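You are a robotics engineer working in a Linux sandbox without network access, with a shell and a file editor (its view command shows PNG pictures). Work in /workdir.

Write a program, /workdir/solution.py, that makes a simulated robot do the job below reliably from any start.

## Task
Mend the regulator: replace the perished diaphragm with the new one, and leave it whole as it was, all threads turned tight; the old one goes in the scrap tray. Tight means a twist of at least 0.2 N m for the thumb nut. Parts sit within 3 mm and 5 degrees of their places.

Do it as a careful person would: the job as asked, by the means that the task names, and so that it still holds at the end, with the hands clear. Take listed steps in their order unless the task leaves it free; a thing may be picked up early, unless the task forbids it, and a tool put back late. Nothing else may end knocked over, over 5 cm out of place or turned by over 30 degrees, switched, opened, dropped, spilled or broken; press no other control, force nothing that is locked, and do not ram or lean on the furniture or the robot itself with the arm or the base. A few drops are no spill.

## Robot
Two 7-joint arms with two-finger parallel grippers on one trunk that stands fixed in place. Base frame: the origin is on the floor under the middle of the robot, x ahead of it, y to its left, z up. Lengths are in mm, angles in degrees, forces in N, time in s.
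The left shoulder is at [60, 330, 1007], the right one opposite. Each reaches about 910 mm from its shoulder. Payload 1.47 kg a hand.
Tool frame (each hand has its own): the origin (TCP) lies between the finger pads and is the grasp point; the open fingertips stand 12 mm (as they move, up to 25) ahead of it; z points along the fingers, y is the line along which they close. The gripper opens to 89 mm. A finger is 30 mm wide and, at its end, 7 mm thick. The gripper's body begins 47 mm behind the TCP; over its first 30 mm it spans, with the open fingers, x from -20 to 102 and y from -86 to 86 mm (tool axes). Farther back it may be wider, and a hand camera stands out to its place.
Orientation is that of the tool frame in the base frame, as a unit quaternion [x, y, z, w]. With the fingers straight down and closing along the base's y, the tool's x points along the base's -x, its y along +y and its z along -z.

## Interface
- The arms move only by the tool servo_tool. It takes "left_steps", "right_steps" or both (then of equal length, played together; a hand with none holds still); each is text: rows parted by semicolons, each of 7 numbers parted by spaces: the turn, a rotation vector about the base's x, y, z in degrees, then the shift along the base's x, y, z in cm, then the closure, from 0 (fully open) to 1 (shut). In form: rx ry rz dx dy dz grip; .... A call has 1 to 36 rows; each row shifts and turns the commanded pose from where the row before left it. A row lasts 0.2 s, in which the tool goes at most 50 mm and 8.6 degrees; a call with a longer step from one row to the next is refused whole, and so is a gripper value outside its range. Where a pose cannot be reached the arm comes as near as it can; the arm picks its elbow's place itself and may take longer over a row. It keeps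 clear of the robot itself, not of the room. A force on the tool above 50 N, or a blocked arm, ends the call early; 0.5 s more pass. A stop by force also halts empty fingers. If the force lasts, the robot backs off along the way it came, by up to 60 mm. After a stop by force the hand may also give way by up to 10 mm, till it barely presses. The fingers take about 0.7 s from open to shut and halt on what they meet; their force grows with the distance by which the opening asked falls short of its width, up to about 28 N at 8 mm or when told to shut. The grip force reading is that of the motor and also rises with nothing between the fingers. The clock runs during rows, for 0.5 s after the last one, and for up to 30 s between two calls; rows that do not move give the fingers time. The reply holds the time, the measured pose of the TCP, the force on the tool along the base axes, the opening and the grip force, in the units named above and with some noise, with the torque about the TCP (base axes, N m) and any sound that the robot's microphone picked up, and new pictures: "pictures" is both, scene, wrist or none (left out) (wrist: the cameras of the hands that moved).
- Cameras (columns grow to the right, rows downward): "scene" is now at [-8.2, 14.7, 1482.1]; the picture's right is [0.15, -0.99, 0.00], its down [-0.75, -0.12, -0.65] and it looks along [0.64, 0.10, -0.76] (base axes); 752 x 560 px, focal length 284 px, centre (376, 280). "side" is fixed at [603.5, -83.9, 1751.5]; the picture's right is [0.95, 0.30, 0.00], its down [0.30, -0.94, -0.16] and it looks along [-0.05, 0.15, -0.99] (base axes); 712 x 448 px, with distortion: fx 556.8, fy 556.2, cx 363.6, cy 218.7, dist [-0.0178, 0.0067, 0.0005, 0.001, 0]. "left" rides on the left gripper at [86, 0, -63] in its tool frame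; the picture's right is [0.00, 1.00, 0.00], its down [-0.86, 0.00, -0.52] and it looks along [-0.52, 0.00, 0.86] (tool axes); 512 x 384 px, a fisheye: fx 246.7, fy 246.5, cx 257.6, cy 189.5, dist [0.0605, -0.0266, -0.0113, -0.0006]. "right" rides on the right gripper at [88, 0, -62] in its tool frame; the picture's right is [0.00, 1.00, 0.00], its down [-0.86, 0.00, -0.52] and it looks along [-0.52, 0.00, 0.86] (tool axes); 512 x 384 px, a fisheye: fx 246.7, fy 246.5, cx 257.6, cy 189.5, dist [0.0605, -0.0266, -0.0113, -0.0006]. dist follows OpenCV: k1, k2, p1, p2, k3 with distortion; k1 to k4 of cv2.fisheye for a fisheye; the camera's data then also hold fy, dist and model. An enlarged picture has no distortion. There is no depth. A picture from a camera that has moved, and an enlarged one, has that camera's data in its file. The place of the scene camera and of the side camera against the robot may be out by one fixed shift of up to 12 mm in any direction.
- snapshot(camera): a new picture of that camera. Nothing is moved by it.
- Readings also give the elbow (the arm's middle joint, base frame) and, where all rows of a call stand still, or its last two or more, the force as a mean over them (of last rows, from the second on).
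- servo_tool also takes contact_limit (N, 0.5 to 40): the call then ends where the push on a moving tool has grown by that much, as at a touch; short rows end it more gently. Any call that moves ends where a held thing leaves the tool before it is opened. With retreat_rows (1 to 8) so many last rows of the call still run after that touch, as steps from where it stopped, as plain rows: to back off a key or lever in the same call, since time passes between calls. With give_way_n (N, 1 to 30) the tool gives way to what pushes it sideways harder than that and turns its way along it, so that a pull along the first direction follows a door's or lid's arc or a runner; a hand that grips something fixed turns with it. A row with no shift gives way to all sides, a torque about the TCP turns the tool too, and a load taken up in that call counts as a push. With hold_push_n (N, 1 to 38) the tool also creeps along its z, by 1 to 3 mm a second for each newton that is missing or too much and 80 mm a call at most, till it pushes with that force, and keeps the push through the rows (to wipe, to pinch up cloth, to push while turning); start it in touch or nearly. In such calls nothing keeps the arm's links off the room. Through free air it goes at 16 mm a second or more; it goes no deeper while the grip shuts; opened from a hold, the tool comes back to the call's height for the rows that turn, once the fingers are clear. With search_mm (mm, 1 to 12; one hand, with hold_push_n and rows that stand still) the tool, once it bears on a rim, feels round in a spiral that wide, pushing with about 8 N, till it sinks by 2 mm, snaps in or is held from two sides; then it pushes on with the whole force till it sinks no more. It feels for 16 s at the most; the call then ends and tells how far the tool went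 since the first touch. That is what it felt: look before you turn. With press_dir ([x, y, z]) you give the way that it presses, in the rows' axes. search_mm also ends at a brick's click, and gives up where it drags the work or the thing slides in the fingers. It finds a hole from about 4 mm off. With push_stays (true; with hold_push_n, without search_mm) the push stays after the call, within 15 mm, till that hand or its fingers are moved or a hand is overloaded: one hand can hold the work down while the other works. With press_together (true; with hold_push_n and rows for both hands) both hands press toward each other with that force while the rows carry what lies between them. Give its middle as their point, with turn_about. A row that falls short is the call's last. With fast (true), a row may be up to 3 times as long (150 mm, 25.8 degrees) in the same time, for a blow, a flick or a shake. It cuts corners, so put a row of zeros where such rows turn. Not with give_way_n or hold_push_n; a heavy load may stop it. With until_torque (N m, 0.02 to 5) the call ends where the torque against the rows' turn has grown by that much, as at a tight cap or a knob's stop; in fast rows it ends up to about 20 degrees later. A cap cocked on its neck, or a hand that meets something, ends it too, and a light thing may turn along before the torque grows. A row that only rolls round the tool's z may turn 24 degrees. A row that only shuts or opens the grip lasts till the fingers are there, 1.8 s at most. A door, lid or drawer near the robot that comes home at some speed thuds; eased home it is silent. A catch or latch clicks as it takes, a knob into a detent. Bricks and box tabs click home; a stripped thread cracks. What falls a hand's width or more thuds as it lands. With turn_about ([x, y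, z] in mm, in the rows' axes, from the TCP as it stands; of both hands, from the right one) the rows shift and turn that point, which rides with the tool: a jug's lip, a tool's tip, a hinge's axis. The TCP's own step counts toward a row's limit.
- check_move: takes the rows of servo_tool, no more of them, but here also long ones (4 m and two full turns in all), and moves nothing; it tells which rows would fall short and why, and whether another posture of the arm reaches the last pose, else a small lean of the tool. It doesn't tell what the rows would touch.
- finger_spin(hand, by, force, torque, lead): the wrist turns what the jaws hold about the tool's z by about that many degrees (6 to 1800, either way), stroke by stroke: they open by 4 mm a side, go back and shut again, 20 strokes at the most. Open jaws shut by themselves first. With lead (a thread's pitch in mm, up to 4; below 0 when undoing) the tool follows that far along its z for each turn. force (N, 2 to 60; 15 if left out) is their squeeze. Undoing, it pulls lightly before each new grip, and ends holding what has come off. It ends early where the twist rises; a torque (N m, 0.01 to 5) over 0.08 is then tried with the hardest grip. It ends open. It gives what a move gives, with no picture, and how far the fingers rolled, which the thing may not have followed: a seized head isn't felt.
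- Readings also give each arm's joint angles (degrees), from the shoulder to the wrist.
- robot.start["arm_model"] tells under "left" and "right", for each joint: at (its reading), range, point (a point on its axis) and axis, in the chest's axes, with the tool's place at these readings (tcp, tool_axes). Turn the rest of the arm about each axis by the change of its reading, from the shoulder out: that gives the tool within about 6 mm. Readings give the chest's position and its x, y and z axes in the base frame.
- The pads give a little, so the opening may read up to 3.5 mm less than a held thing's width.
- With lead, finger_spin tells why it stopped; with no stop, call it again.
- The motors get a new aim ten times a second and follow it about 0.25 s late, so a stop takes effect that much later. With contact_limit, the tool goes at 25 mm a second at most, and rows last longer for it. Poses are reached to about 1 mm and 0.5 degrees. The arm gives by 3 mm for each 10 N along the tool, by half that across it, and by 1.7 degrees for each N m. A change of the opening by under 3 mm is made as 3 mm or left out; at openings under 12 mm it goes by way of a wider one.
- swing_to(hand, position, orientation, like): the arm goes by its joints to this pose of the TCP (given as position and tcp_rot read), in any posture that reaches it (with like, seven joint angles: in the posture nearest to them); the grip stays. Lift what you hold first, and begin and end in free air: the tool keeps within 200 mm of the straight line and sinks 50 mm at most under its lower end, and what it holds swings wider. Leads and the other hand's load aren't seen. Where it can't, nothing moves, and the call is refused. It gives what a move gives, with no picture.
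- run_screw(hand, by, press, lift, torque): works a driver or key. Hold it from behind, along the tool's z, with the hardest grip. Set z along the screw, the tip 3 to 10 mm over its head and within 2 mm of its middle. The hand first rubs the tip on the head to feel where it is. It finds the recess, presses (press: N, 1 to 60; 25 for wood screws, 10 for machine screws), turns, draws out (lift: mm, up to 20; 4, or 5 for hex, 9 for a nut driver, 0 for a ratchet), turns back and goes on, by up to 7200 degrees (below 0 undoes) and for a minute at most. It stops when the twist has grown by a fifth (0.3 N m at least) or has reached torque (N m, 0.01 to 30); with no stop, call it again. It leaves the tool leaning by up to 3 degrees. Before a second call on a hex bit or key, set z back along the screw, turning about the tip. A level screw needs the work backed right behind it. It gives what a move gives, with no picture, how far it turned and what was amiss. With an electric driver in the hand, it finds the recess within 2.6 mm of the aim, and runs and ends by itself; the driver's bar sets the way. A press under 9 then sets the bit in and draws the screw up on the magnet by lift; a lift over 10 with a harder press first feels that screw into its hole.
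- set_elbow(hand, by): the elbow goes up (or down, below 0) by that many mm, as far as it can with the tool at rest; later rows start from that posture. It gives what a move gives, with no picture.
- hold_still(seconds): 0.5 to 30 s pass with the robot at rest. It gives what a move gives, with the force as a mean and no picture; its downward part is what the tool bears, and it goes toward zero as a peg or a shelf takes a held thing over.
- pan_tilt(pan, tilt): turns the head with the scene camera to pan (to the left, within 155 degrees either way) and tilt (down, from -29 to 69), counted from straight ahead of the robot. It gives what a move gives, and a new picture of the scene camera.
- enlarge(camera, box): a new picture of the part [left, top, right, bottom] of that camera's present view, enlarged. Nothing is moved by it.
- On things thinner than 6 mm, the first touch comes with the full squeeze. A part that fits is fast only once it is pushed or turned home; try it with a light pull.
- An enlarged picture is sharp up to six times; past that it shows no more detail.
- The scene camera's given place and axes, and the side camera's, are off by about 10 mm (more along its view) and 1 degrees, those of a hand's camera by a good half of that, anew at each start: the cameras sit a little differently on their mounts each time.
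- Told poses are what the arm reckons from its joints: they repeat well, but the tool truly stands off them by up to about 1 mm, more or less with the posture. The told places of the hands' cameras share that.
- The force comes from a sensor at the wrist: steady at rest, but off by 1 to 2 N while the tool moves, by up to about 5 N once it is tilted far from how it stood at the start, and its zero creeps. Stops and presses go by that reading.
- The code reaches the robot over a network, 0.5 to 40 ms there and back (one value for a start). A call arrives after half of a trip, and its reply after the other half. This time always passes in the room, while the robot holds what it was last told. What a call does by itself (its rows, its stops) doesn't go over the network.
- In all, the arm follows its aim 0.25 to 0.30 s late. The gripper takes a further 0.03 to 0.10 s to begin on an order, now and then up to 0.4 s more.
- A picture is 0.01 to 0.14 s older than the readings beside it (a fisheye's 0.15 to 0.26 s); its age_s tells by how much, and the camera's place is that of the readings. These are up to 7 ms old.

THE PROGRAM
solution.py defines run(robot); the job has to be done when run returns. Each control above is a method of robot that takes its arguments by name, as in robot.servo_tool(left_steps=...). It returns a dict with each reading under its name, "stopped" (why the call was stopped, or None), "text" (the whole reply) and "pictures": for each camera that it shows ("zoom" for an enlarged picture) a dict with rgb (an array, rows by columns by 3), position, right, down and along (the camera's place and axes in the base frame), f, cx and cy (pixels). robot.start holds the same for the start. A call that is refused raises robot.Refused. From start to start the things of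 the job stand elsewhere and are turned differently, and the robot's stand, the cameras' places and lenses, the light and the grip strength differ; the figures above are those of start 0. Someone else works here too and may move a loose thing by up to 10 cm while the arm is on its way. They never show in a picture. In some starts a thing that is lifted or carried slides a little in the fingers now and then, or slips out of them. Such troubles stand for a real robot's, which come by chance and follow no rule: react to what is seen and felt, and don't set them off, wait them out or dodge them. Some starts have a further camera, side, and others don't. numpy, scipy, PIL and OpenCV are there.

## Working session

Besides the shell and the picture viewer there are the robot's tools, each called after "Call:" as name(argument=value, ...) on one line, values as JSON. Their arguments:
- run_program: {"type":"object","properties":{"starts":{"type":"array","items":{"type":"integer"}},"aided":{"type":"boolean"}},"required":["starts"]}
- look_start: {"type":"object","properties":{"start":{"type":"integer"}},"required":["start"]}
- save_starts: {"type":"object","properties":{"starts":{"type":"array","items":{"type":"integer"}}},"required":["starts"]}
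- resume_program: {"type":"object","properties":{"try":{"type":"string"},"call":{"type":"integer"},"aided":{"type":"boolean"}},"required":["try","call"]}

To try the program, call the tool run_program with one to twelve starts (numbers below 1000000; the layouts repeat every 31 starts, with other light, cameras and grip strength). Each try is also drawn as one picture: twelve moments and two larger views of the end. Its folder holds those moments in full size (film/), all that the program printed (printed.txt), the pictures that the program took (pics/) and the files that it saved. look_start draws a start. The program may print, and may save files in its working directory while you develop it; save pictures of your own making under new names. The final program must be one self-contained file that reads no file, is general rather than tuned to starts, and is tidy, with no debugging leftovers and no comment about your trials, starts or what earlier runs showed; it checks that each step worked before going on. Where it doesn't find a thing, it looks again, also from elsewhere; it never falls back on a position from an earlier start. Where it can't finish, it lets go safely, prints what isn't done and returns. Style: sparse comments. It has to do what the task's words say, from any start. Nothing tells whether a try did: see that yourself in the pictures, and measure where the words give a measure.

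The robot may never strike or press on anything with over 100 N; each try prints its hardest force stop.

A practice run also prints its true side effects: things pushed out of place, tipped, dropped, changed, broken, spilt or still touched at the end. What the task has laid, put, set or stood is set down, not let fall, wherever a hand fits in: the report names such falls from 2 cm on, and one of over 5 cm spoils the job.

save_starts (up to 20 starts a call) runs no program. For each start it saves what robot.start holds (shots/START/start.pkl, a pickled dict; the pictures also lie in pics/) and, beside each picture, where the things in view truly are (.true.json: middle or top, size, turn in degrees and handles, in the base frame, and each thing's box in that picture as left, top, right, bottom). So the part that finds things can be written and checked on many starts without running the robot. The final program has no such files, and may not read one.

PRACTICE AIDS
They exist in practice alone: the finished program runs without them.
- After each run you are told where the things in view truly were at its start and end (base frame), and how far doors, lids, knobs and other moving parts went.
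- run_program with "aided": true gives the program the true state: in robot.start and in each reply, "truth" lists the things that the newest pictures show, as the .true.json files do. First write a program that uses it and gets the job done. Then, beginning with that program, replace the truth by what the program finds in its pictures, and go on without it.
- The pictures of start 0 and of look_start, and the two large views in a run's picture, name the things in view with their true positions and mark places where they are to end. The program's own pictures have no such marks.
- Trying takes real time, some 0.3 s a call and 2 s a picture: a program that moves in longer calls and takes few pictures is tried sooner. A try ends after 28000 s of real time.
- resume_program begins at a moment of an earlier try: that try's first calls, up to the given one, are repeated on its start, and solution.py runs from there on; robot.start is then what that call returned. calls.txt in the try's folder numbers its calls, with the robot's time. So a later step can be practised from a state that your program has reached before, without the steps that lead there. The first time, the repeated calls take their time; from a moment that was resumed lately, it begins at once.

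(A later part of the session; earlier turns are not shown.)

```bash
cd /workdir && ls && wc -l src/*.py && cat src/a_geom.py src/b_shapes.py
```

```text
__pycache__
build.sh
dev
pics
runs
sheet.png
shots
solution.py
src
src_v1
src_v2
start0
v.png
v1.png
v2.png
   92 src/a_geom.py
  152 src/b_shapes.py
  283 src/c_vision.py
  180 src/d_arm.py
  181 src/e_plan.py
  212 src/f_find.py
  164 src/g_hand.py
  184 src/h_job.py
 1448 total
"""Replaces the diaphragm of the water regulator."""
import math
from collections import namedtuple
from functools import cached_property, lru_cache
from itertools import cycle

import cv2
import numpy as np
from scipy.optimize import least_squares
from scipy.spatial.transform import Rotation

UP = np.array([0., 0., 1.])


class Trouble(Exception):
    """A step did not go as it should."""


# Poses are 4 x 4 matrices in mm; angles are in degrees.

def pose(at=(0, 0, 0), turn=(0, 0, 0)):
    m = np.eye(4)
    m[:3, :3] = Rotation.from_rotvec(np.array(turn, float), degrees=True).as_matrix()
    m[:3, 3] = at
    return m


def flat(at, yaw=0.):
    return pose(at, (0, 0, yaw))


def hand_pose(at, yaw, lean=0.):
    """Fingers down; at yaw 0 the hand camera is on the robot's side, and a lean raises it."""
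    return flat(at, yaw) @ pose(turn=(0, 180 + lean, 0))


def place_of(m):
    return m[:3, 3].copy()


def shifted(m, by):
    return pose(by) @ m


def turned(m, turn, about=None):
    about = place_of(m) if about is None else np.asarray(about)
    return pose(about, turn) @ pose(-about) @ m


def backed_off(tool, by):
    return tool @ pose((0, 0, -by))


def apply(m, points):
    return np.asarray(points, float) @ m[:3, :3].T + m[:3, 3]


def inverse(m):
    return np.linalg.inv(m)


def turn_between(a, b):
    return Rotation.from_matrix(b[:3, :3] @ a[:3, :3].T).as_rotvec(degrees=True)


def wrap(angle, period=360):
    return (angle + period / 2) % period - period / 2


def yaw_of(m):
    return math.degrees(math.atan2(m[1, 0], m[0, 0]))


def hand_yaw(m):
    return np.degrees(np.arctan2(-m[..., 0, 1], m[..., 1, 1]))


def tilt_of(m):
    return math.degrees(math.acos(np.clip(m[2, 2], -1, 1)))


def heading(yaw):
    return np.array([math.cos(math.radians(yaw)), math.sin(math.radians(yaw)), 0.])


def apart(a, b):
    return float(np.linalg.norm(np.asarray(a)[:2] - np.asarray(b)[:2]))


def circle(count):
    angles = np.linspace(0, 2 * np.pi, count, endpoint=False)
    return np.c_[np.cos(angles), np.sin(angles), np.zeros(count)]


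class Shape:
    """Convex prisms, and the points that show as edges; those with a normal show only on the contour."""

    def __init__(self):
        self.points, self.tangents, self.normals = np.zeros((3, 0, 3))
        self.solids, self.corners = [], []

    def _edges(self, points, heights, tangents, normals=(0, 0, 0)):
        for z in heights:
            self.points = np.vstack([self.points, points + UP * z])
            self.tangents = np.vstack([self.tangents, np.broadcast_to(tangents, points.shape)])
            self.normals = np.vstack([self.normals, np.broadcast_to(normals, points.shape)])
        return self

    def ring(self, radius, *heights, x=0.):
        out = circle(int(24 + 2 * radius))
        return self._edges(out * radius + [x, 0, 0], heights, np.cross(UP, out))

    def contour(self, radius, low, high):
        return self._edges(circle(48) * radius, np.arange(low, high, 0.8), UP, circle(48))

    def outline(self, corners, *heights, skip=4.):
        corners = np.c_[corners, np.zeros(len(corners))]
        for a, b in zip(corners, np.roll(corners, -1, 0)):
            length = np.linalg.norm(b - a)
            steps = np.linspace(skip, length - skip, int(length / 2.5))[:, None]
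            self._edges(a + steps * (b - a) / length, heights, (b - a) / length)
        return self

    def prism(self, corners, low, high):
        corners = np.array(corners, float)
        normals = (np.roll(corners, -1, 0) - corners)[:, ::-1] * [1, -1]
        normals /= np.linalg.norm(normals, axis=1)[:, None]
        sides = np.c_[normals, np.zeros(len(normals)), (normals * corners).sum(1)]
        self.solids.append(np.vstack([sides, [0, 0, 1, high], [0, 0, -1, -low]]))
        self.corners.append(np.vstack([np.c_[corners, np.full(len(corners), z)] for z in (low, high)]))
        return self

    def cylinder(self, radius, low, high, x=0.):
        return self.prism(circle(24)[:, :2] * radius * 1.008 + [x, 0], low, high)

    def add(self, other, at=np.eye(4)):
        self.points = np.vstack([self.points, apply(at, other.points)])
        self.corners += [apply(at, corners) for corners in other.corners]
        self.tangents = np.vstack([self.tangents, other.tangents @ at[:3, :3].T])
        self.normals = np.vstack([self.normals, other.normals @ at[:3, :3].T])
        for planes in other.solids:
            normals = planes[:, :3] @ at[:3, :3].T
            self.solids.append(np.c_[normals, planes[:, 3] + normals @ at[:3, 3]])
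        return self

    def narrowed(self, factor):
        shape, scale = Shape(), np.array([1, factor, 1])
        shape.points, shape.tangents, shape.normals = self.points * scale, self.tangents * scale, self.normals
        shape.solids = [planes / [*scale, 1] for planes in self.solids]
        return shape

    def lowest(self, at):
        return apply(at, np.vstack(self.corners))[:, 2].min()

    def hides(self, eye, points):
        hidden = np.zeros(len(points), bool)
        for planes in self.solids:
            inside = planes[:, 3] - 0.25 - points @ planes[:, :3].T
            rate = (eye - points) @ planes[:, :3].T + 1e-9
            t = inside / rate
            enter = np.where(rate < 0, t, 0).max(1)
            leave = np.where(rate > 0, t, 1).min(1)
            hidden |= enter < leave
        return hidden

    def gaps(self, points):
        """How far each point stays from the solids; heights are well known, so a gap on top counts fourfold."""
        return np.min([((points @ planes[:, :3].T - planes[:, 3]) * (1 + 3 * np.maximum(planes[:, 2], 0) ** 2)).max(1)
                       for planes in self.solids], 0)

    def gap(self, points):
        return self.gaps(points).min()


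def box(x0, x1, y0, y1):
    return [(x1, y0), (x1, y1), (x0, y1), (x0, y0)]


# The parts, each with its foot at z = 0.
FLANGE = 8.
TRAY_FLOOR = 4.
STUD_X = 44.
OCTAGON = [(57, -11.3), (57, 11.3), (16.2, 32), (-16.2, 32), (-57, 11.3), (-57, -11.3), (-16.2, -32), (16.2, -32)]
NUT = Shape().ring(12.25, 16).ring(3.25, 16).cylinder(13, 6, 16).cylinder(8, 0, 6)
NUT_ALL_ROUND = (Shape().ring(12.25, 16).ring(3.25, 0, 16).ring(12.6, 6.3).contour(12.9, 7.5, 15).cylinder(12.2, 6.3, 16)
                 .ring(7.6, 0).ring(8, 5.9).contour(8, 1.2, 5.5).cylinder(7.6, 0, 6.3))
COVER = (Shape().outline(OCTAGON, 0, FLANGE).prism(OCTAGON, 0, FLANGE)
         .ring(3.5, FLANGE, x=STUD_X).ring(3.5, FLANGE, x=-STUD_X)
         .ring(17, 24).cylinder(17, FLANGE, 24).ring(14, 28).cylinder(14, 24, 28))
COVER_ALL_ROUND = Shape().add(COVER).ring(3.5, 0, x=STUD_X).ring(3.5, 0, x=-STUD_X)
DIAPHRAGM = (Shape().ring(25.5, 1, 4.4).ring(21.9, 4.9).cylinder(25.5, 1, 2.5)
             .ring(10.1, 5.7).cylinder(10, 0, 5.7).ring(5.5, 22).cylinder(6, 0, 21))
TRAY = (Shape().outline(box(-65, 65, -55, 55), 28, skip=12).outline(box(-62, 62, -52, 52), 28, skip=12)
        .prism(box(-65, -59, -55, 55), 0, 28).prism(box(59, 65, -55, 55), 0, 28)
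        .prism(box(-65, 65, -55, -49), 0, 28).prism(box(-65, 65, 49, 55), 0, 28)
        .prism(box(-65, 65, -55, 55), 0, TRAY_FLOOR))

# The regulator and what is round it, from the middle of the seat: the face on which the cover rests.
SEAT_HEIGHT = 60.
BOARD_TOP = -40.
RECESS_DEPTH = 5.
STUD_TOP = 17.8
PITCH = 1.
WHOLE = Shape().add(COVER).add(NUT, pose((STUD_X, 0, FLANGE))).add(NUT, pose((-STUD_X, 0, FLANGE)))
PIPES = Shape().prism(box(-90, 90, -14, 14), -36, -8)
BODY = (Shape().prism(box(-100, 100, -45, 45), -SEAT_HEIGHT, BOARD_TOP).prism(OCTAGON, BOARD_TOP, 0).add(PIPES)
        .cylinder(4, 0, STUD_TOP, x=STUD_X).cylinder(4, 0, STUD_TOP, x=-STUD_X))
CARDS = Shape().add(Shape().prism(box(0, 200, -900, 900), -100, 400), pose((0, 0, -SEAT_HEIGHT), (0, 18, 0)))
CARDS_BEHIND = 112.
WORK_AREA = np.array([(-190, -700), (150, 410)])

FULL_WIDTH = 89.


def tip_ahead(width):
    return float(np.interp(width, [0, 12, 26, 40, 60, FULL_WIDTH], [24.2, 25, 24.9, 24, 20.9, 12]))


def finger_boxes(width):
    """The fingers as boxes (x0, x1, y0, y1, z0, z1) in the tool frame."""
    tip, half, boxes = tip_ahead(width), width / 2, []
    for thick, z0, z1 in ((8, tip - 14, tip), (15, tip - 34, tip - 14), (32, tip - 48, tip - 34), (52, -65, tip - 48)):
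        boxes += [(-15.5, 15.5, half - 0.7, half + thick, z0, z1), (-15.5, 15.5, -half - thick, 0.7 - half, z0, z1)]
    return boxes


def fingers(width):
    shape = Shape()
    for x0, x1, y0, y1, z0, z1 in finger_boxes(width):
        shape.prism(box(x0 - 0.5, x1 + 0.5, y0, y1), z0, z1 + 1)
    return shape


@lru_cache
def hand_points(width):
    """Points on the fingers, the palm, the wrist and the camera, closer together toward the tips."""
    rest = [(-25, 30, -55, 55, -100, -42), (-45, 45, -60, 60, -300, -100), (60, 104, -18, 18, -120, -47)]
    points = []
    for bounds in np.reshape(finger_boxes(width) + rest, (-1, 3, 2)):
        spacing = 4 + 0.12 * (tip_ahead(width) - bounds[2, 1])
        lines = [np.linspace(low, high, 2 + int((high - low) / spacing)) for low, high in bounds]
        cells = np.stack(np.meshgrid(*lines), -1).reshape(-1, 3)
        points.append(cells[((cells == bounds[:, 0]) | (cells == bounds[:, 1])).any(1)])
    return np.vstack(points)
```

```bash
cd /workdir && cat src/c_vision.py
```

```text
# Colours as log(red / green), log(blue / green), once the bench's paint is brought to its own.
TINTS = {'bench': (-0.09, -0.25), 'grey': (0.01, -0.05), 'dun': (0.09, -0.17), 'wood': (0.26, -0.42),
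         'brass': (0.21, -0.8), 'blue': (-0.33, 0.38), 'red': (0.9, -0.22)}


class View:
    """A picture and its camera; mount corrects the camera's told place."""

    def __init__(self, picture, mount=None):
        self.picture = picture
        self.rgb = picture['rgb']
        self.told = np.eye(4)
        self.told[:3] = np.array([picture[k] for k in ('right', 'down', 'along', 'position')]).T
        self.mount = np.eye(4) if mount is None else mount
        self.fingers, self.lookalikes = Shape(), Shape()

    @property
    def camera(self):
        return self.told @ self.mount

    @property
    def eye(self):
        return place_of(self.camera)

    @cached_property
    def lab(self):
        return cv2.GaussianBlur(cv2.cvtColor(self.rgb.astype(np.float32) / 255, cv2.COLOR_RGB2Lab), (0, 0), 1.0)

    @cached_property
    def tints(self):
        """For each pixel, 1 in the layer of the nearest tint."""
        level = np.log(cv2.GaussianBlur(self.rgb.astype(np.float32), (0, 0), 1.0) + 8)
        ratio = level[..., [0, 2]] - level[..., [1]]
        green = -ratio.mean(2)
        paint = (green > 0.11) & (green < 0.28) & (ratio[..., 0] < 0) & (ratio[..., 1] > -0.45)
        if paint.mean() > 0.02:
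            ratio += TINTS['bench'] - np.median(ratio[paint], 0)
        nearest = np.linalg.norm(ratio[:, :, None] - list(TINTS.values()), axis=3).argmin(2)
        return {name: (nearest == i).astype(np.float32) for i, name in enumerate(TINTS)}

    def tinted(self, points, **weights):
        pixels = self.pixels(points)
        layer = sum(weight * self.tints[name] for name, weight in weights.items())
        beyond = self.eye + 1.2 * (points.reshape(-1, 3) - self.eye)
        hidden = self.fingers.hides(self.eye, beyond) | self.lookalikes.hides(self.eye, beyond)
        return sample(layer, pixels) * (self.shows(pixels) & ~hidden.reshape(points.shape[:-1]))

    def pixels(self, points, camera=None):
        camera = self.camera if camera is None else camera
        x, y, z = np.moveaxis((np.asarray(points, float) - camera[:3, 3]) @ camera[:3, :3], -1, 0)
        p = self.picture
        if p.get('model') == 'fisheye':
            r = np.hypot(x, y) + 1e-9
            angle = np.minimum(np.arctan2(r, z), 1.4)
            scale = angle * np.polyval([*p['dist'][::-1], 1], angle ** 2) / r
        else:
            scale = 1 / np.maximum(z, 1e-3)
        return np.stack([p['f'] * x * scale + p['cx'] - 0.5,
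                         p.get('fy', p['f']) * y * scale + p['cy'] - 0.5], -1)

    def shows(self, pixels, margin=2):
        size = np.array(self.rgb.shape[1::-1])
        return ((pixels > margin) & (pixels < size - 1 - margin)).all(-1)

    def pixels_per_mm(self, point):
        return self.picture['f'] / np.linalg.norm(point - self.eye)

    def edges(self, shape, at):
        """The shape's visible edge points, their pixels and their normals in the picture."""
        points = apply(at, shape.points)
        pixels = self.pixels(points)
        along = self.pixels(apply(at, shape.points + 0.1 * shape.tangents)) - pixels
        normals = along[:, ::-1] * [1, -1] / (np.linalg.norm(along, axis=1)[:, None] + 1e-9)
        seen = self.shows(pixels) & ~self.fingers.hides(self.eye, points)
        eye = apply(inverse(at), self.eye)
        seen &= ~shape.hides(eye, shape.points)
        seen &= np.abs(((eye - shape.points) * shape.normals).sum(1)) < 0.065 * np.linalg.norm(eye[:2])
        return shape.points[seen], pixels[seen], normals[seen]

    def nearest_edges(self, pixels, normals, window):
        """Offset and contrast of the strongest colour step along each normal."""
        steps = np.arange(-math.ceil(window) - 2, math.ceil(window) + 2.1, 0.5)
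        profile = sample(self.lab, pixels[:, None] + normals[:, None] * steps[:, None])
        slope = np.linalg.norm(profile[:, 4:] - profile[:, :-4], axis=2) / 2
        steps = steps[2:-2]
        peak = np.zeros_like(slope)
        peak[:, 1:-1] = slope[:, 1:-1] * ((slope[:, 1:-1] >= slope[:, :-2]) & (slope[:, 1:-1] >= slope[:, 2:]))
        best = np.clip((peak * np.exp(-0.5 * (steps / window) ** 2)).argmax(1), 1, len(steps) - 2)
        rows = np.arange(len(best))
        a, b, c = (slope[rows, best + k] for k in (-1, 0, 1))
        fine = np.clip(0.5 * (a - c) / np.minimum(a - 2 * b + c, -1e-6), -1, 1)
        return steps[best] + 0.5 * fine, peak[rows, best]


def sample(image, pixels):
    return cv2.remap(image, pixels.astype(np.float32), None, cv2.INTER_LINEAR, borderMode=cv2.BORDER_REPLICATE)


def nudged(m, change, axes):
    """m shifted and turned about its own origin by six numbers given along axes."""
    return shifted(turned(m, axes @ change[3:]), axes @ change[:3])


def fit(shape, start, views, freedom, windows=(2.5, 1.2, 0.7), axes=np.eye(3), mount_freedom=(0,) * 6):
    """Fits a shape's pose, and perhaps the camera mount, to the edges in the views.

    freedom tells how far each of the six numbers may be off. Returns the pose and the
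    share of the visible edge points that lie on an edge of the pictures.
    """
    spread = np.array([*freedom, *mount_freedom], float)
    free = spread > 0
    mount = views[0].mount

    def unpack(x):
        change = np.zeros(12)
        change[free] = x * spread[free]
        return nudged(start, change[:6], axes), mount @ pose(change[6:9], change[9:])

    def misses(x):
        at, new_mount = unpack(x)
        return np.concatenate([((view.pixels(apply(at, points), view.told @ new_mount) - goals) * normals).sum(1)
                               for view, points, goals, normals in matches])

    x, at, support = np.zeros(free.sum()), start, 0.
    for window in windows:
        matches, contrast = [], []
        for view in views:
            points, pixels, normals = view.edges(shape, at)
            if len(points) < 20:
                return start, 0.
            scale = view.pixels_per_mm(place_of(at))
            offsets, strength = view.nearest_edges(pixels, normals, max(window * scale, 2.))
            matches.append((view, points, pixels + normals * offsets[:, None], normals / scale))
            contrast.append(strength)
        contrast = np.concatenate(contrast)
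        weight = np.clip((contrast - 0.5) / 2.5, 0, 1)
        for _ in range(3):
            trust = weight / np.sqrt(1 + (misses(x) / (0.25 * window)) ** 2) / 0.5
            x = least_squares(lambda x: np.r_[misses(x) * trust, x], x, method='lm', max_nfev=60).x
        at, new_mount = unpack(x)
        for view in views:
            view.mount = new_mount
        support = float(np.mean((np.abs(misses(x)) < 0.5) & (contrast > 1.2)))
    return at, support


def scan(shape, guesses, view, radius, step=1.):
    """Slides each guess about horizontally; returns the pose that lies best on edges."""
    scale = view.pixels_per_mm(place_of(guesses[0]))
    blur = max(0.5 * step * scale, 0.6)
    smooth = cv2.GaussianBlur(view.lab, (0, 0), blur)
    gy, gx = np.gradient(smooth, axis=(0, 1))
    tensor = np.dstack([(gx * gx).sum(2), (gx * gy).sum(2), (gy * gy).sum(2)]) * (1 + blur ** 2)
    line = np.arange(-radius, radius + step / 2, step)
    shifts = np.array([(x, y, 0) for x in line for y in line if math.hypot(x, y) <= radius + step])
    best, best_score = guesses[0], -1.
    for guess in guesses:
        points, _, n = view.edges(shape, guess)
        if len(points) < 20:
            continue
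        pixels = view.pixels(apply(guess, points) + shifts[:, None])
        xx, xy, yy = np.moveaxis(sample(tensor, pixels), -1, 0)
        across = xx * n[:, 0] ** 2 + 2 * xy * n[:, 0] * n[:, 1] + yy * n[:, 1] ** 2
        score = (across ** 2 / (xx + yy + 1e-6) / (xx + yy + 20) * view.shows(pixels)).mean(1)
        if score.max() > best_score:
            best, best_score = shifted(guess, shifts[score.argmax()]), score.max()
    return best


def grid(centre, half, cell):
    line = np.arange(-half, half + cell / 2, cell)
    return centre + np.stack(np.meshgrid(line, line, [0], indexing='ij'), -1)[:, :, 0]


def disc_mean(values, inner, outer):
    line = np.arange(-int(outer), int(outer) + 1)
    radius = np.hypot(line, line[:, None])
    kernel = ((radius >= inner) & (radius <= outer)).astype(np.float32)
    return cv2.filter2D(values, -1, kernel / kernel.sum(), borderType=cv2.BORDER_CONSTANT)


def sightings(view, part, centre, half):
    """Rough poses of the part, at the height of centre, by its colour; the likeliest comes first."""
    points = grid(centre + UP * part.waist, half + 2 * part.radius, part.radius / 10)
    own = view.tinted(points, **part.tints)
    around = view.tinted(points, bench=1, **{k: 0.5 for k in ('wood', 'blue') if k not in part.tints})
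    score = disc_mean(own, 0, 9) * disc_mean(around, 13, 18) * (1 - disc_mean(own, 13, 18))
    found = []
    while score.max() > 0.03 and len(found) < 4:
        distance = np.linalg.norm(points - points[np.unravel_index(score.argmax(), score.shape)], axis=2)
        cells = points[(distance < 1.2 * part.radius) & (own > 0.5)]
        score[distance < 2.1 * part.radius] = 0
        if len(cells) > 5:
            x, y = np.linalg.eigh(np.cov(cells[:, :2].T))[1][:, 1]
            found.append(flat(cells.mean(0) - UP * part.waist, math.degrees(math.atan2(y, x))))
    return found


def locate(view, shape, guess, freedom, radius=9, depths=(0,), yaws=(0,), axes=np.eye(3)):
    """Searches round the guess, also along the line of sight, and fits the best match."""
    ray = place_of(guess) - view.eye
    guesses = [turned(shifted(guess, ray / ray[2] * depth), UP * yaw) for depth in depths for yaw in yaws]
    return fit(shape, scan(shape, guesses, view, radius), [view], freedom, axes=axes)


def colour_share(view, part, at):
    """How much of the part's visible face has the part's colour."""
    points = apply(at, circle(36) * min(0.65 * part.radius, 24) + UP * part.waist)[None]
    return view.tinted(points, **part.tints).sum() / max(view.tinted(points, **dict.fromkeys(TINTS, 1)).sum(), 1)


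def silhouette_scores(view, part, poses, centre, middles):
    """How well the part's colour fills its silhouette, for each turn in poses and each of the middles."""
    distance = np.linalg.norm(centre - view.eye)
    ahead = (centre - view.eye) / distance
    axes = np.linalg.svd([ahead])[2][1:]
    cell = part.radius / 14

    def cells(points):
        return (points - view.eye) @ axes.T * (distance / cell / ((points - view.eye) @ ahead))[:, None]

    spots = cells(middles)
    half = int(np.abs(spots).max()) + 2
    line = cell * np.arange(-half - 20, half + 21)
    points = centre + line[None, :, None] * axes[0] + line[:, None, None] * axes[1]
    signed = view.tinted(points, **{name: part.tints.get(name, -0.5) for name in TINTS}).astype(np.float32)
    scores = []
    for m in poses:
        mask = np.zeros((41, 41), np.uint8)
        for corners in part.coloured:
            outline = 16 * (cells(centre + (corners - UP * part.waist) @ m[:3, :3].T) + 20)
            cv2.fillConvexPoly(mask, cv2.convexHull(outline.astype(np.int32)), 255, cv2.LINE_AA, 4)
        filled = cv2.matchTemplate(signed, (cv2.GaussianBlur(mask, (0, 0), 0.7) / np.float32(255)) ** 6, cv2.TM_CCORR)
        scores.append(sample(filled, spots.reshape(-1, round(len(spots) ** (1 / 3)), 2) + half).ravel())
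    return np.array(scores) / (np.pi * 14 ** 2)


def silhouette_poses(views, part, centre):
    """The poses, however the part may lie, that best fill its patches of colour in the views."""
    spins = (0,) if part.is_round else range(0, 180, 12)
    poses = np.array([flat((0, 0, 0), azimuth) @ pose(turn=(0, tilt, 0)) @ flat((0, 0, 0), spin)
                      for tilt in range(0, 181, 15) for spin in spins
                      for azimuth in np.linspace(0, 360, 1 + int(24 * math.sin(math.radians(tilt))), endpoint=False)])
    for tried, reach, count in ((poses[::len(poses) // 60], 36, 25), (poses, 3 + part.radius / 4, 11)):
        offsets = np.stack(np.meshgrid(*[np.linspace(-reach, reach, count)] * 3), -1).reshape(-1, 3)
        scores = sum(silhouette_scores(view, part, tried, centre, centre + offsets) for view in views)
        scores -= (offsets ** 2).sum(1) / 70 ** 2
        middles = centre + offsets[scores.argmax(1)]
        centre = middles[scores.max(1).argmax()]
    best = []
    for index in np.argsort(-scores.max(1)):
        m = poses[index]
        if len(best) < 30 and scores[index].max() > 0.15 and all(m[:3, 2] @ other[:3, 2] < 0.95 for other in best):
            best.append(shifted(m, middles[index] - part.middle(m)))
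    return best


def best_pose(views, part, rough):
    """The part's pose near a rough one, standing or not, from two views; also how well it fits."""
    mount, tilt = views[0].mount, 10 if part.grips else 0

    def refined(guess):
        for view in views:
            view.mount = mount
        at, support = fit(part.all_round, guess, views, (4, 4, 4, tilt, tilt, 0 if part.is_round else 6),
                          (4, 2.5, 1.2, 0.7), guess[:3, :3], (1.5, 0, 0, 0, 0, 0))
        return at, support * min(1., max(colour_share(view, part, at) for view in views) / 0.6)

    def merit(found):
        """A pose that explains more edges counts for more."""
        return (found[1] - 0.4) * sum(len(view.edges(part.all_round, found[0])[0]) for view in views)

    yaws = (0,) if part.is_round else range(0, 180, 5)
    guesses = [scan(part.shape, [flat(place_of(rough), yaw) for yaw in yaws], views[0], 36, 1 + part.radius / 60)]
    if part.grips:
        guesses += silhouette_poses(views, part, part.middle(rough))
    best = []
    for keep in (4, 2, 1):
        best = sorted([*best, *map(refined, guesses)], key=merit, reverse=True)[:keep]
        if keep == 4: DEV.log('   hypotheses', [(round(tilt_of(at)), round(float(s), 2)) for at, s in best])  #D
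        guesses = [at for at, _ in best]
    return best[0]
```

```bash
cd /workdir && cat src/d_arm.py src/e_plan.py
```

```text
WRIST_BEHIND, WRIST_ASIDE, ARM_LENGTH = 247., 76., 648.
YAW_RANGE = (30, 280)
WORK_POSTURE = (20, 25, 0, 100, 0, 75, -80)
REST_POSTURE = (5, -15, 0, 120, 0, 85, -140)


class Arm:
    """Tracks one arm's commanded pose (aim) and measured pose (at)."""

    def __init__(self, robot, side):
        self.robot, self.side = robot, side
        self.sign = 1 if side == 'left' else -1
        self.shoulder = np.array([60., 330. * self.sign, 1007.])
        self.read(robot.start)
        self.aim = self.at
        self.opening = self.width
        self.lens = robot.start['pictures'][side]
        self.camera_in_tool = inverse(self.at) @ View(self.lens).told
        self.mount = np.eye(4)
        self.seat = None
        self.held = self.in_hand = self.held_width = None

    def read(self, reply):
        self.at = np.eye(4)
        self.at[:3, :3] = Rotation.from_quat(reply[f'{self.side}_tcp_rot']).as_matrix()
        self.at[:3, 3] = reply[f'{self.side}_position']
        self.width = reply[f'{self.side}_width']
        self.force = np.array(reply[f'{self.side}_force'])
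        self.stopped = reply['stopped'] or ''
        self.fell_short = 'out of reach' in reply['text']

    def take(self, reply):
        """Reads the reply to a move, and notices a lost load."""
        self.read(reply)
        if self.stopped or self.fell_short:
            self.aim = self.at
        if self.held and (self.width < self.held_width - 5 or 'left the tool' in self.stopped):
            part, self.held = self.held, None
            part.at, part.astray = self.at @ self.in_hand, True
            raise Trouble(f'the {part.name} slipped out of the fingers')

    def wrist_yaw(self, tools):
        return (self.sign * hand_yaw(tools) + 30) % 360 - 30

    def yaw_along(self, yaw):
        """Of the two hand yaws along that line, the one that suits the wrist."""
        return 115 * self.sign + wrap(yaw - 115 * self.sign, 180)

    def reaches(self, tools, spare=0.):
        along = tools[..., :3, 2]
        wrist = tools[..., :3, 3] - WRIST_BEHIND * along - self.shoulder
        ahead = (wrist * along).sum(-1)
        aside = np.sqrt((wrist ** 2).sum(-1) - ahead ** 2)
        return np.hypot(ahead, aside - WRIST_ASIDE) < ARM_LENGTH - spare

    def drawn_in(self, tool, spare=3.):
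        """The nearest pose toward the shoulder that the arm reaches."""
        for share in np.linspace(0, 0.5, 200):
            nearer = shifted(tool, (self.shoulder - place_of(tool)) * [share, share, 0])
            if self.reaches(nearer, spare):
                break
        return nearer

    def swing(self, goal, posture):
        self.aim = goal
        self.take(self.robot.swing_to(hand=self.side, position=place_of(goal).tolist(), like=list(posture),
                                      orientation=Rotation.from_matrix(goal[:3, :3]).as_quat().tolist()))
        if self.stopped:
            raise Trouble(f'the {self.side} arm was {self.stopped}')

    def rest(self):
        self.swing(hand_pose((350, 320 * self.sign, 1100), 30 * self.sign), REST_POSTURE)

    def follow(self, steps, **options):
        """Plays (pose, opening) steps, one to a row; tells whether all were played."""
        for first in range(0, len(steps), 36):
            rows = []
            for goal, self.opening in steps[first:first + 36]:
                # The robot keeps two decimals of a row, so the aim is tracked with just those.
                row = np.round([*turn_between(self.aim, goal), *(place_of(goal) - place_of(self.aim)) / 10,
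                                np.clip(1 - self.opening / FULL_WIDTH, 0, 1)], 2)
                self.aim = shifted(turned(self.aim, row[:3]), 10 * row[3:6])
                rows.append(' '.join(f'{value:.2f}' for value in row))
            self.take(self.robot.servo_tool(**{f'{self.side}_steps': '; '.join(rows)}, **options))
            if 'hold_push_n' in options:
                self.aim = self.at
            if self.stopped or self.fell_short:
                return False
        return True

    def line(self, goals, step, turn=8., opening=None, start=None):
        steps = []
        start = self.aim if start is None else start
        opening = self.opening if opening is None else opening
        for goal in goals:
            shift, rotation = place_of(goal) - place_of(start), turn_between(start, goal)
            count = max(1, math.ceil(max(np.linalg.norm(shift) / step, np.linalg.norm(rotation) / turn)))
            steps += [(shifted(turned(start, rotation * k), shift * k), opening)
                      for k in np.arange(1, count + 1) / count]
            start = goal
        return steps

    def move(self, *goals, opening=None, step=None):
        """Moves through free air and comes to rest."""
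        steps = self.line(goals, step or (25 if self.held else 45), opening=None if self.held else opening)
        self.follow(steps + steps[-1:] * 2)
        if self.stopped or np.linalg.norm(place_of(self.at) - place_of(goals[-1])) > 6:
            self.aim = self.at
            raise Trouble(f'the {self.side} arm did not get to its goal')
        # Part of each miss is a lasting offset of the command: allow for it from here on.
        miss = place_of(self.at) - place_of(self.aim)
        self.aim = shifted(turned(self.aim, 0.4 * turn_between(self.aim, self.at)), 0.4 * miss)

    def settle(self, goal):
        for _ in range(4):
            self.move(goal)
            if apart(place_of(self.at), place_of(goal)) < 0.3:
                break

    def raised(self, tool, height):
        return self.drawn_in(shifted(tool, UP * max(height - tool[2, 3], 0)))

    def travel(self, goal, height, opening=None):
        """Moves to the goal, keeping above that height on the way across."""
        leaning = min(tilt_of(self.aim), tilt_of(goal)) < 170
        start, end = (self.raised(tool, height + 45 * leaning) for tool in (self.aim, goal))
        if opening is not None and self.aim[2, 3] < height - 3:
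            self.move(start)
        way = [start, end, goal]
        yaws = self.wrist_yaw(np.array([start, end]))
        if np.ptp(yaws) > (60 if leaning else 140):
            way.insert(1, self.drawn_in(hand_pose((place_of(start) + place_of(end)) / 2, self.sign * yaws.mean())))
        self.move(*way, opening=opening)

    def feel(self, goal, limit=3., step=2.):
        """Moves slowly toward the goal; tells whether it touched something on the way."""
        start = self.aim
        steps = self.line([goal], step)
        if self.follow(steps + steps[-1:], contact_limit=limit):
            return False
        if 'line' in self.stopped:
            way = place_of(goal) - place_of(start)
            self.aim = shifted(goal, way * (place_of(self.at) - place_of(goal)).dot(way) / way.dot(way))
        return True

    def jaws(self, opening):
        self.held = None
        self.follow([(self.aim, opening)])

    def regrip(self, goal, opening):
        """The steps that open the fingers, go to the goal and shut them."""
        back = self.line([goal], 5, 22.6, opening)
        return [(self.aim, opening)] + back + back[-1:] + [(goal, 0.)]

    def stroke(self, start, end, opening, turn, **options):
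        """Takes a new grip at start and turns to end; tells whether it got there."""
        ahead = self.line([end], 5, turn, 0., start)
        return self.follow(self.regrip(start, opening) + ahead + ahead[-1:], **options)

    def eased(self, tool):
        """The pose shifted a little the way that the hand is pushed sideways."""
        return shifted(tool, np.clip(0.08 * self.force, -0.6, 0.6) * [1, 1, 0])

    def look(self, point=None, size=None):
        """A picture from the hand: all that it sees, or a square of that size round the point."""
        if point is None:
            picture = self.robot.snapshot(camera=self.side)['pictures'][self.side]
        else:
            camera = self.at @ self.camera_in_tool @ self.mount
            half = np.clip(0.5 * size * self.lens['f'] / np.linalg.norm(point - place_of(camera)), 45, 170)
            bounds = np.array(self.lens['rgb'].shape[1::-1])
            centre = np.clip(View(self.lens).pixels(point, camera), half, bounds - half)
            frame = [int(v) for v in (*(centre - half), *(centre + half))]
            picture = self.robot.enlarge(camera=self.side, box=frame)['pictures']['zoom']
        view = View(picture, self.mount)
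        view.fingers.add(fingers(self.width), self.at)
        DEV.picture(self, view)  #D
        return view


BITES = ((0, 8), (0, 4), (-6, 6), (6, 6), (-6, 4), (6, 4), (-11, 4), (11, 4))
NOMINAL_SEAT = (650., 0., 800.)
Grasp = namedtuple('Grasp', 'tool width square cost')


class Part:
    """A loose thing. Its colour shows at the height waist; grips are (width, height), the usual one first."""

    def __init__(self, name, shape, tints, radius, waist, grips=(), all_round=None, is_round=True, soft=False):
        self.name, self.shape, self.tints = name, shape, tints
        self.radius, self.waist, self.grips, self.is_round = radius, waist, grips, is_round
        self.height = shape.points[:, 2].max()
        self.all_round = all_round or shape
        self.coloured = shape.corners
        self.squeezed = [shape.narrowed(k) for k in (0.8, 0.83, 0.86, 0.89, 0.93, 1)] if soft else [shape]
        self.at = None
        self.astray = self.undisturbed = False
        self.homes, self.axes, self.tried = {}, {}, []

    def middle(self, at=None):
        return apply(self.at if at is None else at, UP * self.waist)

    @cached_property
    def holds(self):
        """Tool poses on the part, with their widths and costs; the first is the square one."""
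        ways = [(hand_pose(UP * height, 0, lean) @ pose((aside, 0, depth - tip_ahead(width))), width,
                 10 + 0.5 * abs(lean) + abs(aside) + abs(depth - 8) + 15 * rank)
                for rank, (width, height) in enumerate(self.grips)
                for lean in wrap(np.arange(0, 360, 10)) for aside, depth in BITES]
        tools, widths, costs = (np.array(column) for column in zip(*ways))
        costs[0] = 0
        return tools, widths, costs

    @property
    def width(self):
        return self.grips[0][0]

    @property
    def hold(self):
        """The TCP's height over the foot in the square grasp."""
        return self.holds[0][0, 2, 3]

    def landing(self, in_hand, width):
        """How badly the part, held so, can be stood up on the origin, and the tool pose for it at yaw 0."""
        options = []
        for lean in range(-35, 56, 5):
            tool = hand_pose((0, 0, 0), 0, lean)
            at = tool @ in_hand
            foot = self.shape.lowest(at)
            low = min(foot, (hand_points(width) @ tool[2, :3]).min() - 1)
            cost = tilt_of(at) + 3 * (foot - low) + 0.2 * abs(lean)
            options.append((cost, shifted(tool, -np.array([*self.middle(at)[:2], low]))))
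        return min(options, key=lambda option: option[0])


class Workplace:
    """What is known of the things, and how a hand can get at them."""

    def __init__(self):
        self.nuts = [Part('thumb nut', NUT, {'brass': 1}, 13, 12, [(26, 11), (26, 7.5)], NUT_ALL_ROUND) for _ in range(2)]
        self.cover = Part('cover', COVER, {'blue': 1}, 57, 10, [(34, 19), (64, 4)], COVER_ALL_ROUND, is_round=False)
        self.old, self.new = (Part(name, DIAPHRAGM, tints, 25.5, 5, [(12, 17), (51, 3)], soft=True) for name, tints in
                              (('old diaphragm', {'dun': 1, 'grey': 0.7}), ('new diaphragm', {'red': 1})))
        self.new.homes = self.old.homes
        self.new.coloured = Shape().cylinder(25.5, 1, 4.4).corners
        self.tray = Part('scrap tray', TRAY, {'grey': 1, 'dun': 1}, 80, 18, is_round=False)
        self.things = [*self.nuts, self.cover, self.old, self.new, self.tray]
        self.seat = flat(NOMINAL_SEAT, 90)

    @property
    def bench(self):
        return self.seat[2, 3] - SEAT_HEIGHT

    @property
    def clear(self):
        """The TCP's height at which a held part passes over the regulator."""
        return self.seat[2, 3] + 70

    def on_bench(self, point):
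        return np.array([point[0], point[1], self.bench])

    def in_work_area(self, point):
        offset = (point - place_of(self.seat))[:2]
        return ((offset > WORK_AREA[0]) & (offset < WORK_AREA[1])).all()

    def home(self, part, arm):
        """The part's place in the regulator as that arm's camera measures it."""
        if arm in part.homes:
            return part.homes[arm]
        if part in self.nuts:
            return arm.seat @ pose((STUD_X * (1 - 2 * self.nuts.index(part)), 0, FLANGE))
        return arm.seat @ pose(UP * (0 if part is self.cover else -RECESS_DEPTH))

    def on_regulator(self, at):
        x, y, _ = apply(inverse(self.seat), place_of(at))
        return abs(x) < 100 and abs(y) < 45

    def on_stud(self, at):
        x, y, z = apply(inverse(self.seat), place_of(at))
        return math.hypot(abs(x) - STUD_X, y) < 6 and z > -4 and tilt_of(at) < 15

    def in_tray(self, at):
        x, y, z = apply(inverse(self.tray.at), place_of(at))
        return abs(x) < 50 and abs(y) < 40 and z < 30

    def at_rest(self, part, at):
        """The measured pose, set upright if it nearly is, and onto the surface that it nearly touches."""
        azimuth = math.degrees(math.atan2(at[1, 2], at[0, 2]))
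        middle = part.middle(at)
        if tilt_of(at) < 5 + 60 / part.radius:
            at = flat(middle - UP * part.waist, yaw_of(self.seat if part.is_round else at))
        elif part.is_round:
            at = flat(place_of(at), azimuth) @ pose(turn=(0, tilt_of(at), 0))
        if self.on_regulator(at):
            level = self.seat[2, 3] + BOARD_TOP
        else:
            level = self.bench + TRAY_FLOOR * (part is not self.tray and not self.tray.astray and self.in_tray(at))
        gap = part.shape.lowest(at) - level
        return shifted(at, UP * -gap) if gap < 5 else at

    def cards(self, behind=0.):
        ahead = wrap(yaw_of(self.seat) - 90, 180)
        return Shape().add(CARDS, flat(place_of(self.seat), ahead) @ pose((max(CARDS_BEHIND, behind), 0, 0)))

    def others(self, part):
        return [other for other in self.things if other is not part and other.at is not None and not other.astray]

    def obstacles(self, part, at):
        shape = self.cards(at[0, 3] + part.radius - self.seat[0, 3]).add(BODY, self.seat)
        for other in self.others(part):
            shape.add(other.shape, other.at)
        return shape

    def grasp(self, arm, part, at, square=False):
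        """The best way for that arm to take the part at that pose, or None."""
        if part in self.nuts and self.on_stud(at):
            tool = hand_pose(apply(at, UP * part.hold), arm.yaw_along(yaw_of(self.seat)))
            return Grasp(tool, part.width, True, 0) if arm.reaches(shifted(tool, UP * 10)) else None
        holds, widths, costs = (column[:1 if square else None] for column in part.holds)
        spins = np.arange(0, 360, 15)
        tools = np.array([at @ flat((0, 0, 0), spin) for spin in spins])[:, None] @ holds
        yaws = arm.wrist_yaw(tools)
        lean = np.degrees(np.arccos(np.clip(-tools[..., 2, 2], -1, 1)))
        roll = np.degrees(np.arcsin(np.clip(np.abs(tools[..., 2, 1]), 0, 1)))
        costs = costs + 0.05 * np.abs(yaws - 90) + 0.2 * lean + 0.7 * roll
        if not part.is_round:
            costs += 0.15 * np.abs(wrap(spins, 180))[:, None]
        for failed in part.tried:
            costs += 8 * ((tools[..., :3, :3] * failed[:3, :3]).sum((2, 3)) > 2.85)
        usable = (yaws > YAW_RANGE[0]) & (yaws < YAW_RANGE[1]) & (lean < 58) & (roll < 30)
        costs[~(usable & arm.reaches(shifted(tools, UP * 25)))] = np.inf
        obstacles, best = self.obstacles(part, at), None
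        for spin, hold in zip(*np.unravel_index(np.argsort(costs, axis=None), costs.shape)):
            cost, tool, width = costs[spin, hold], tools[spin, hold], widths[hold]
            if cost >= (best.cost if best else np.inf):
                break
            points = apply(backed_off(tool, tip_ahead(width + 12) - tip_ahead(width)), hand_points(width + 12))
            room = 4 * (points[:, 2].min() - self.bench)
            if room > 2.5 and part.shape.gap(apply(inverse(at), points)) > 2.5:
                room = min(room, obstacles.gap(points), 12)
                if room > 2.5:
                    cost += 12 - room + (part.landing(inverse(tool) @ at, width)[0] if hold else 0)
                    if not best or cost < best.cost:
                        best = Grasp(tool, width, hold == 0, cost)
        return best

    def placing(self, arm, part, spot, in_hand, width):
        """A tool pose that stands the held part on the spot with room round the hand, or None."""
        base = part.landing(in_hand, width)[1]
        if part.is_round:
            yaws = [arm.sign * yaw for yaw in sorted(range(*YAW_RANGE, 15), key=lambda yaw: abs(yaw - 90))]
        else:
            yaws = [arm.yaw_along(yaw_of(spot) - yaw_of(base @ in_hand))]
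        obstacles = self.obstacles(part, spot)
        for yaw in yaws:
            tool = flat(place_of(spot), yaw) @ base
            if arm.reaches(shifted(tool, UP * 35), 4) and obstacles.gap(apply(tool, hand_points(width + 12))) > 9:
                return tool
        return None
```

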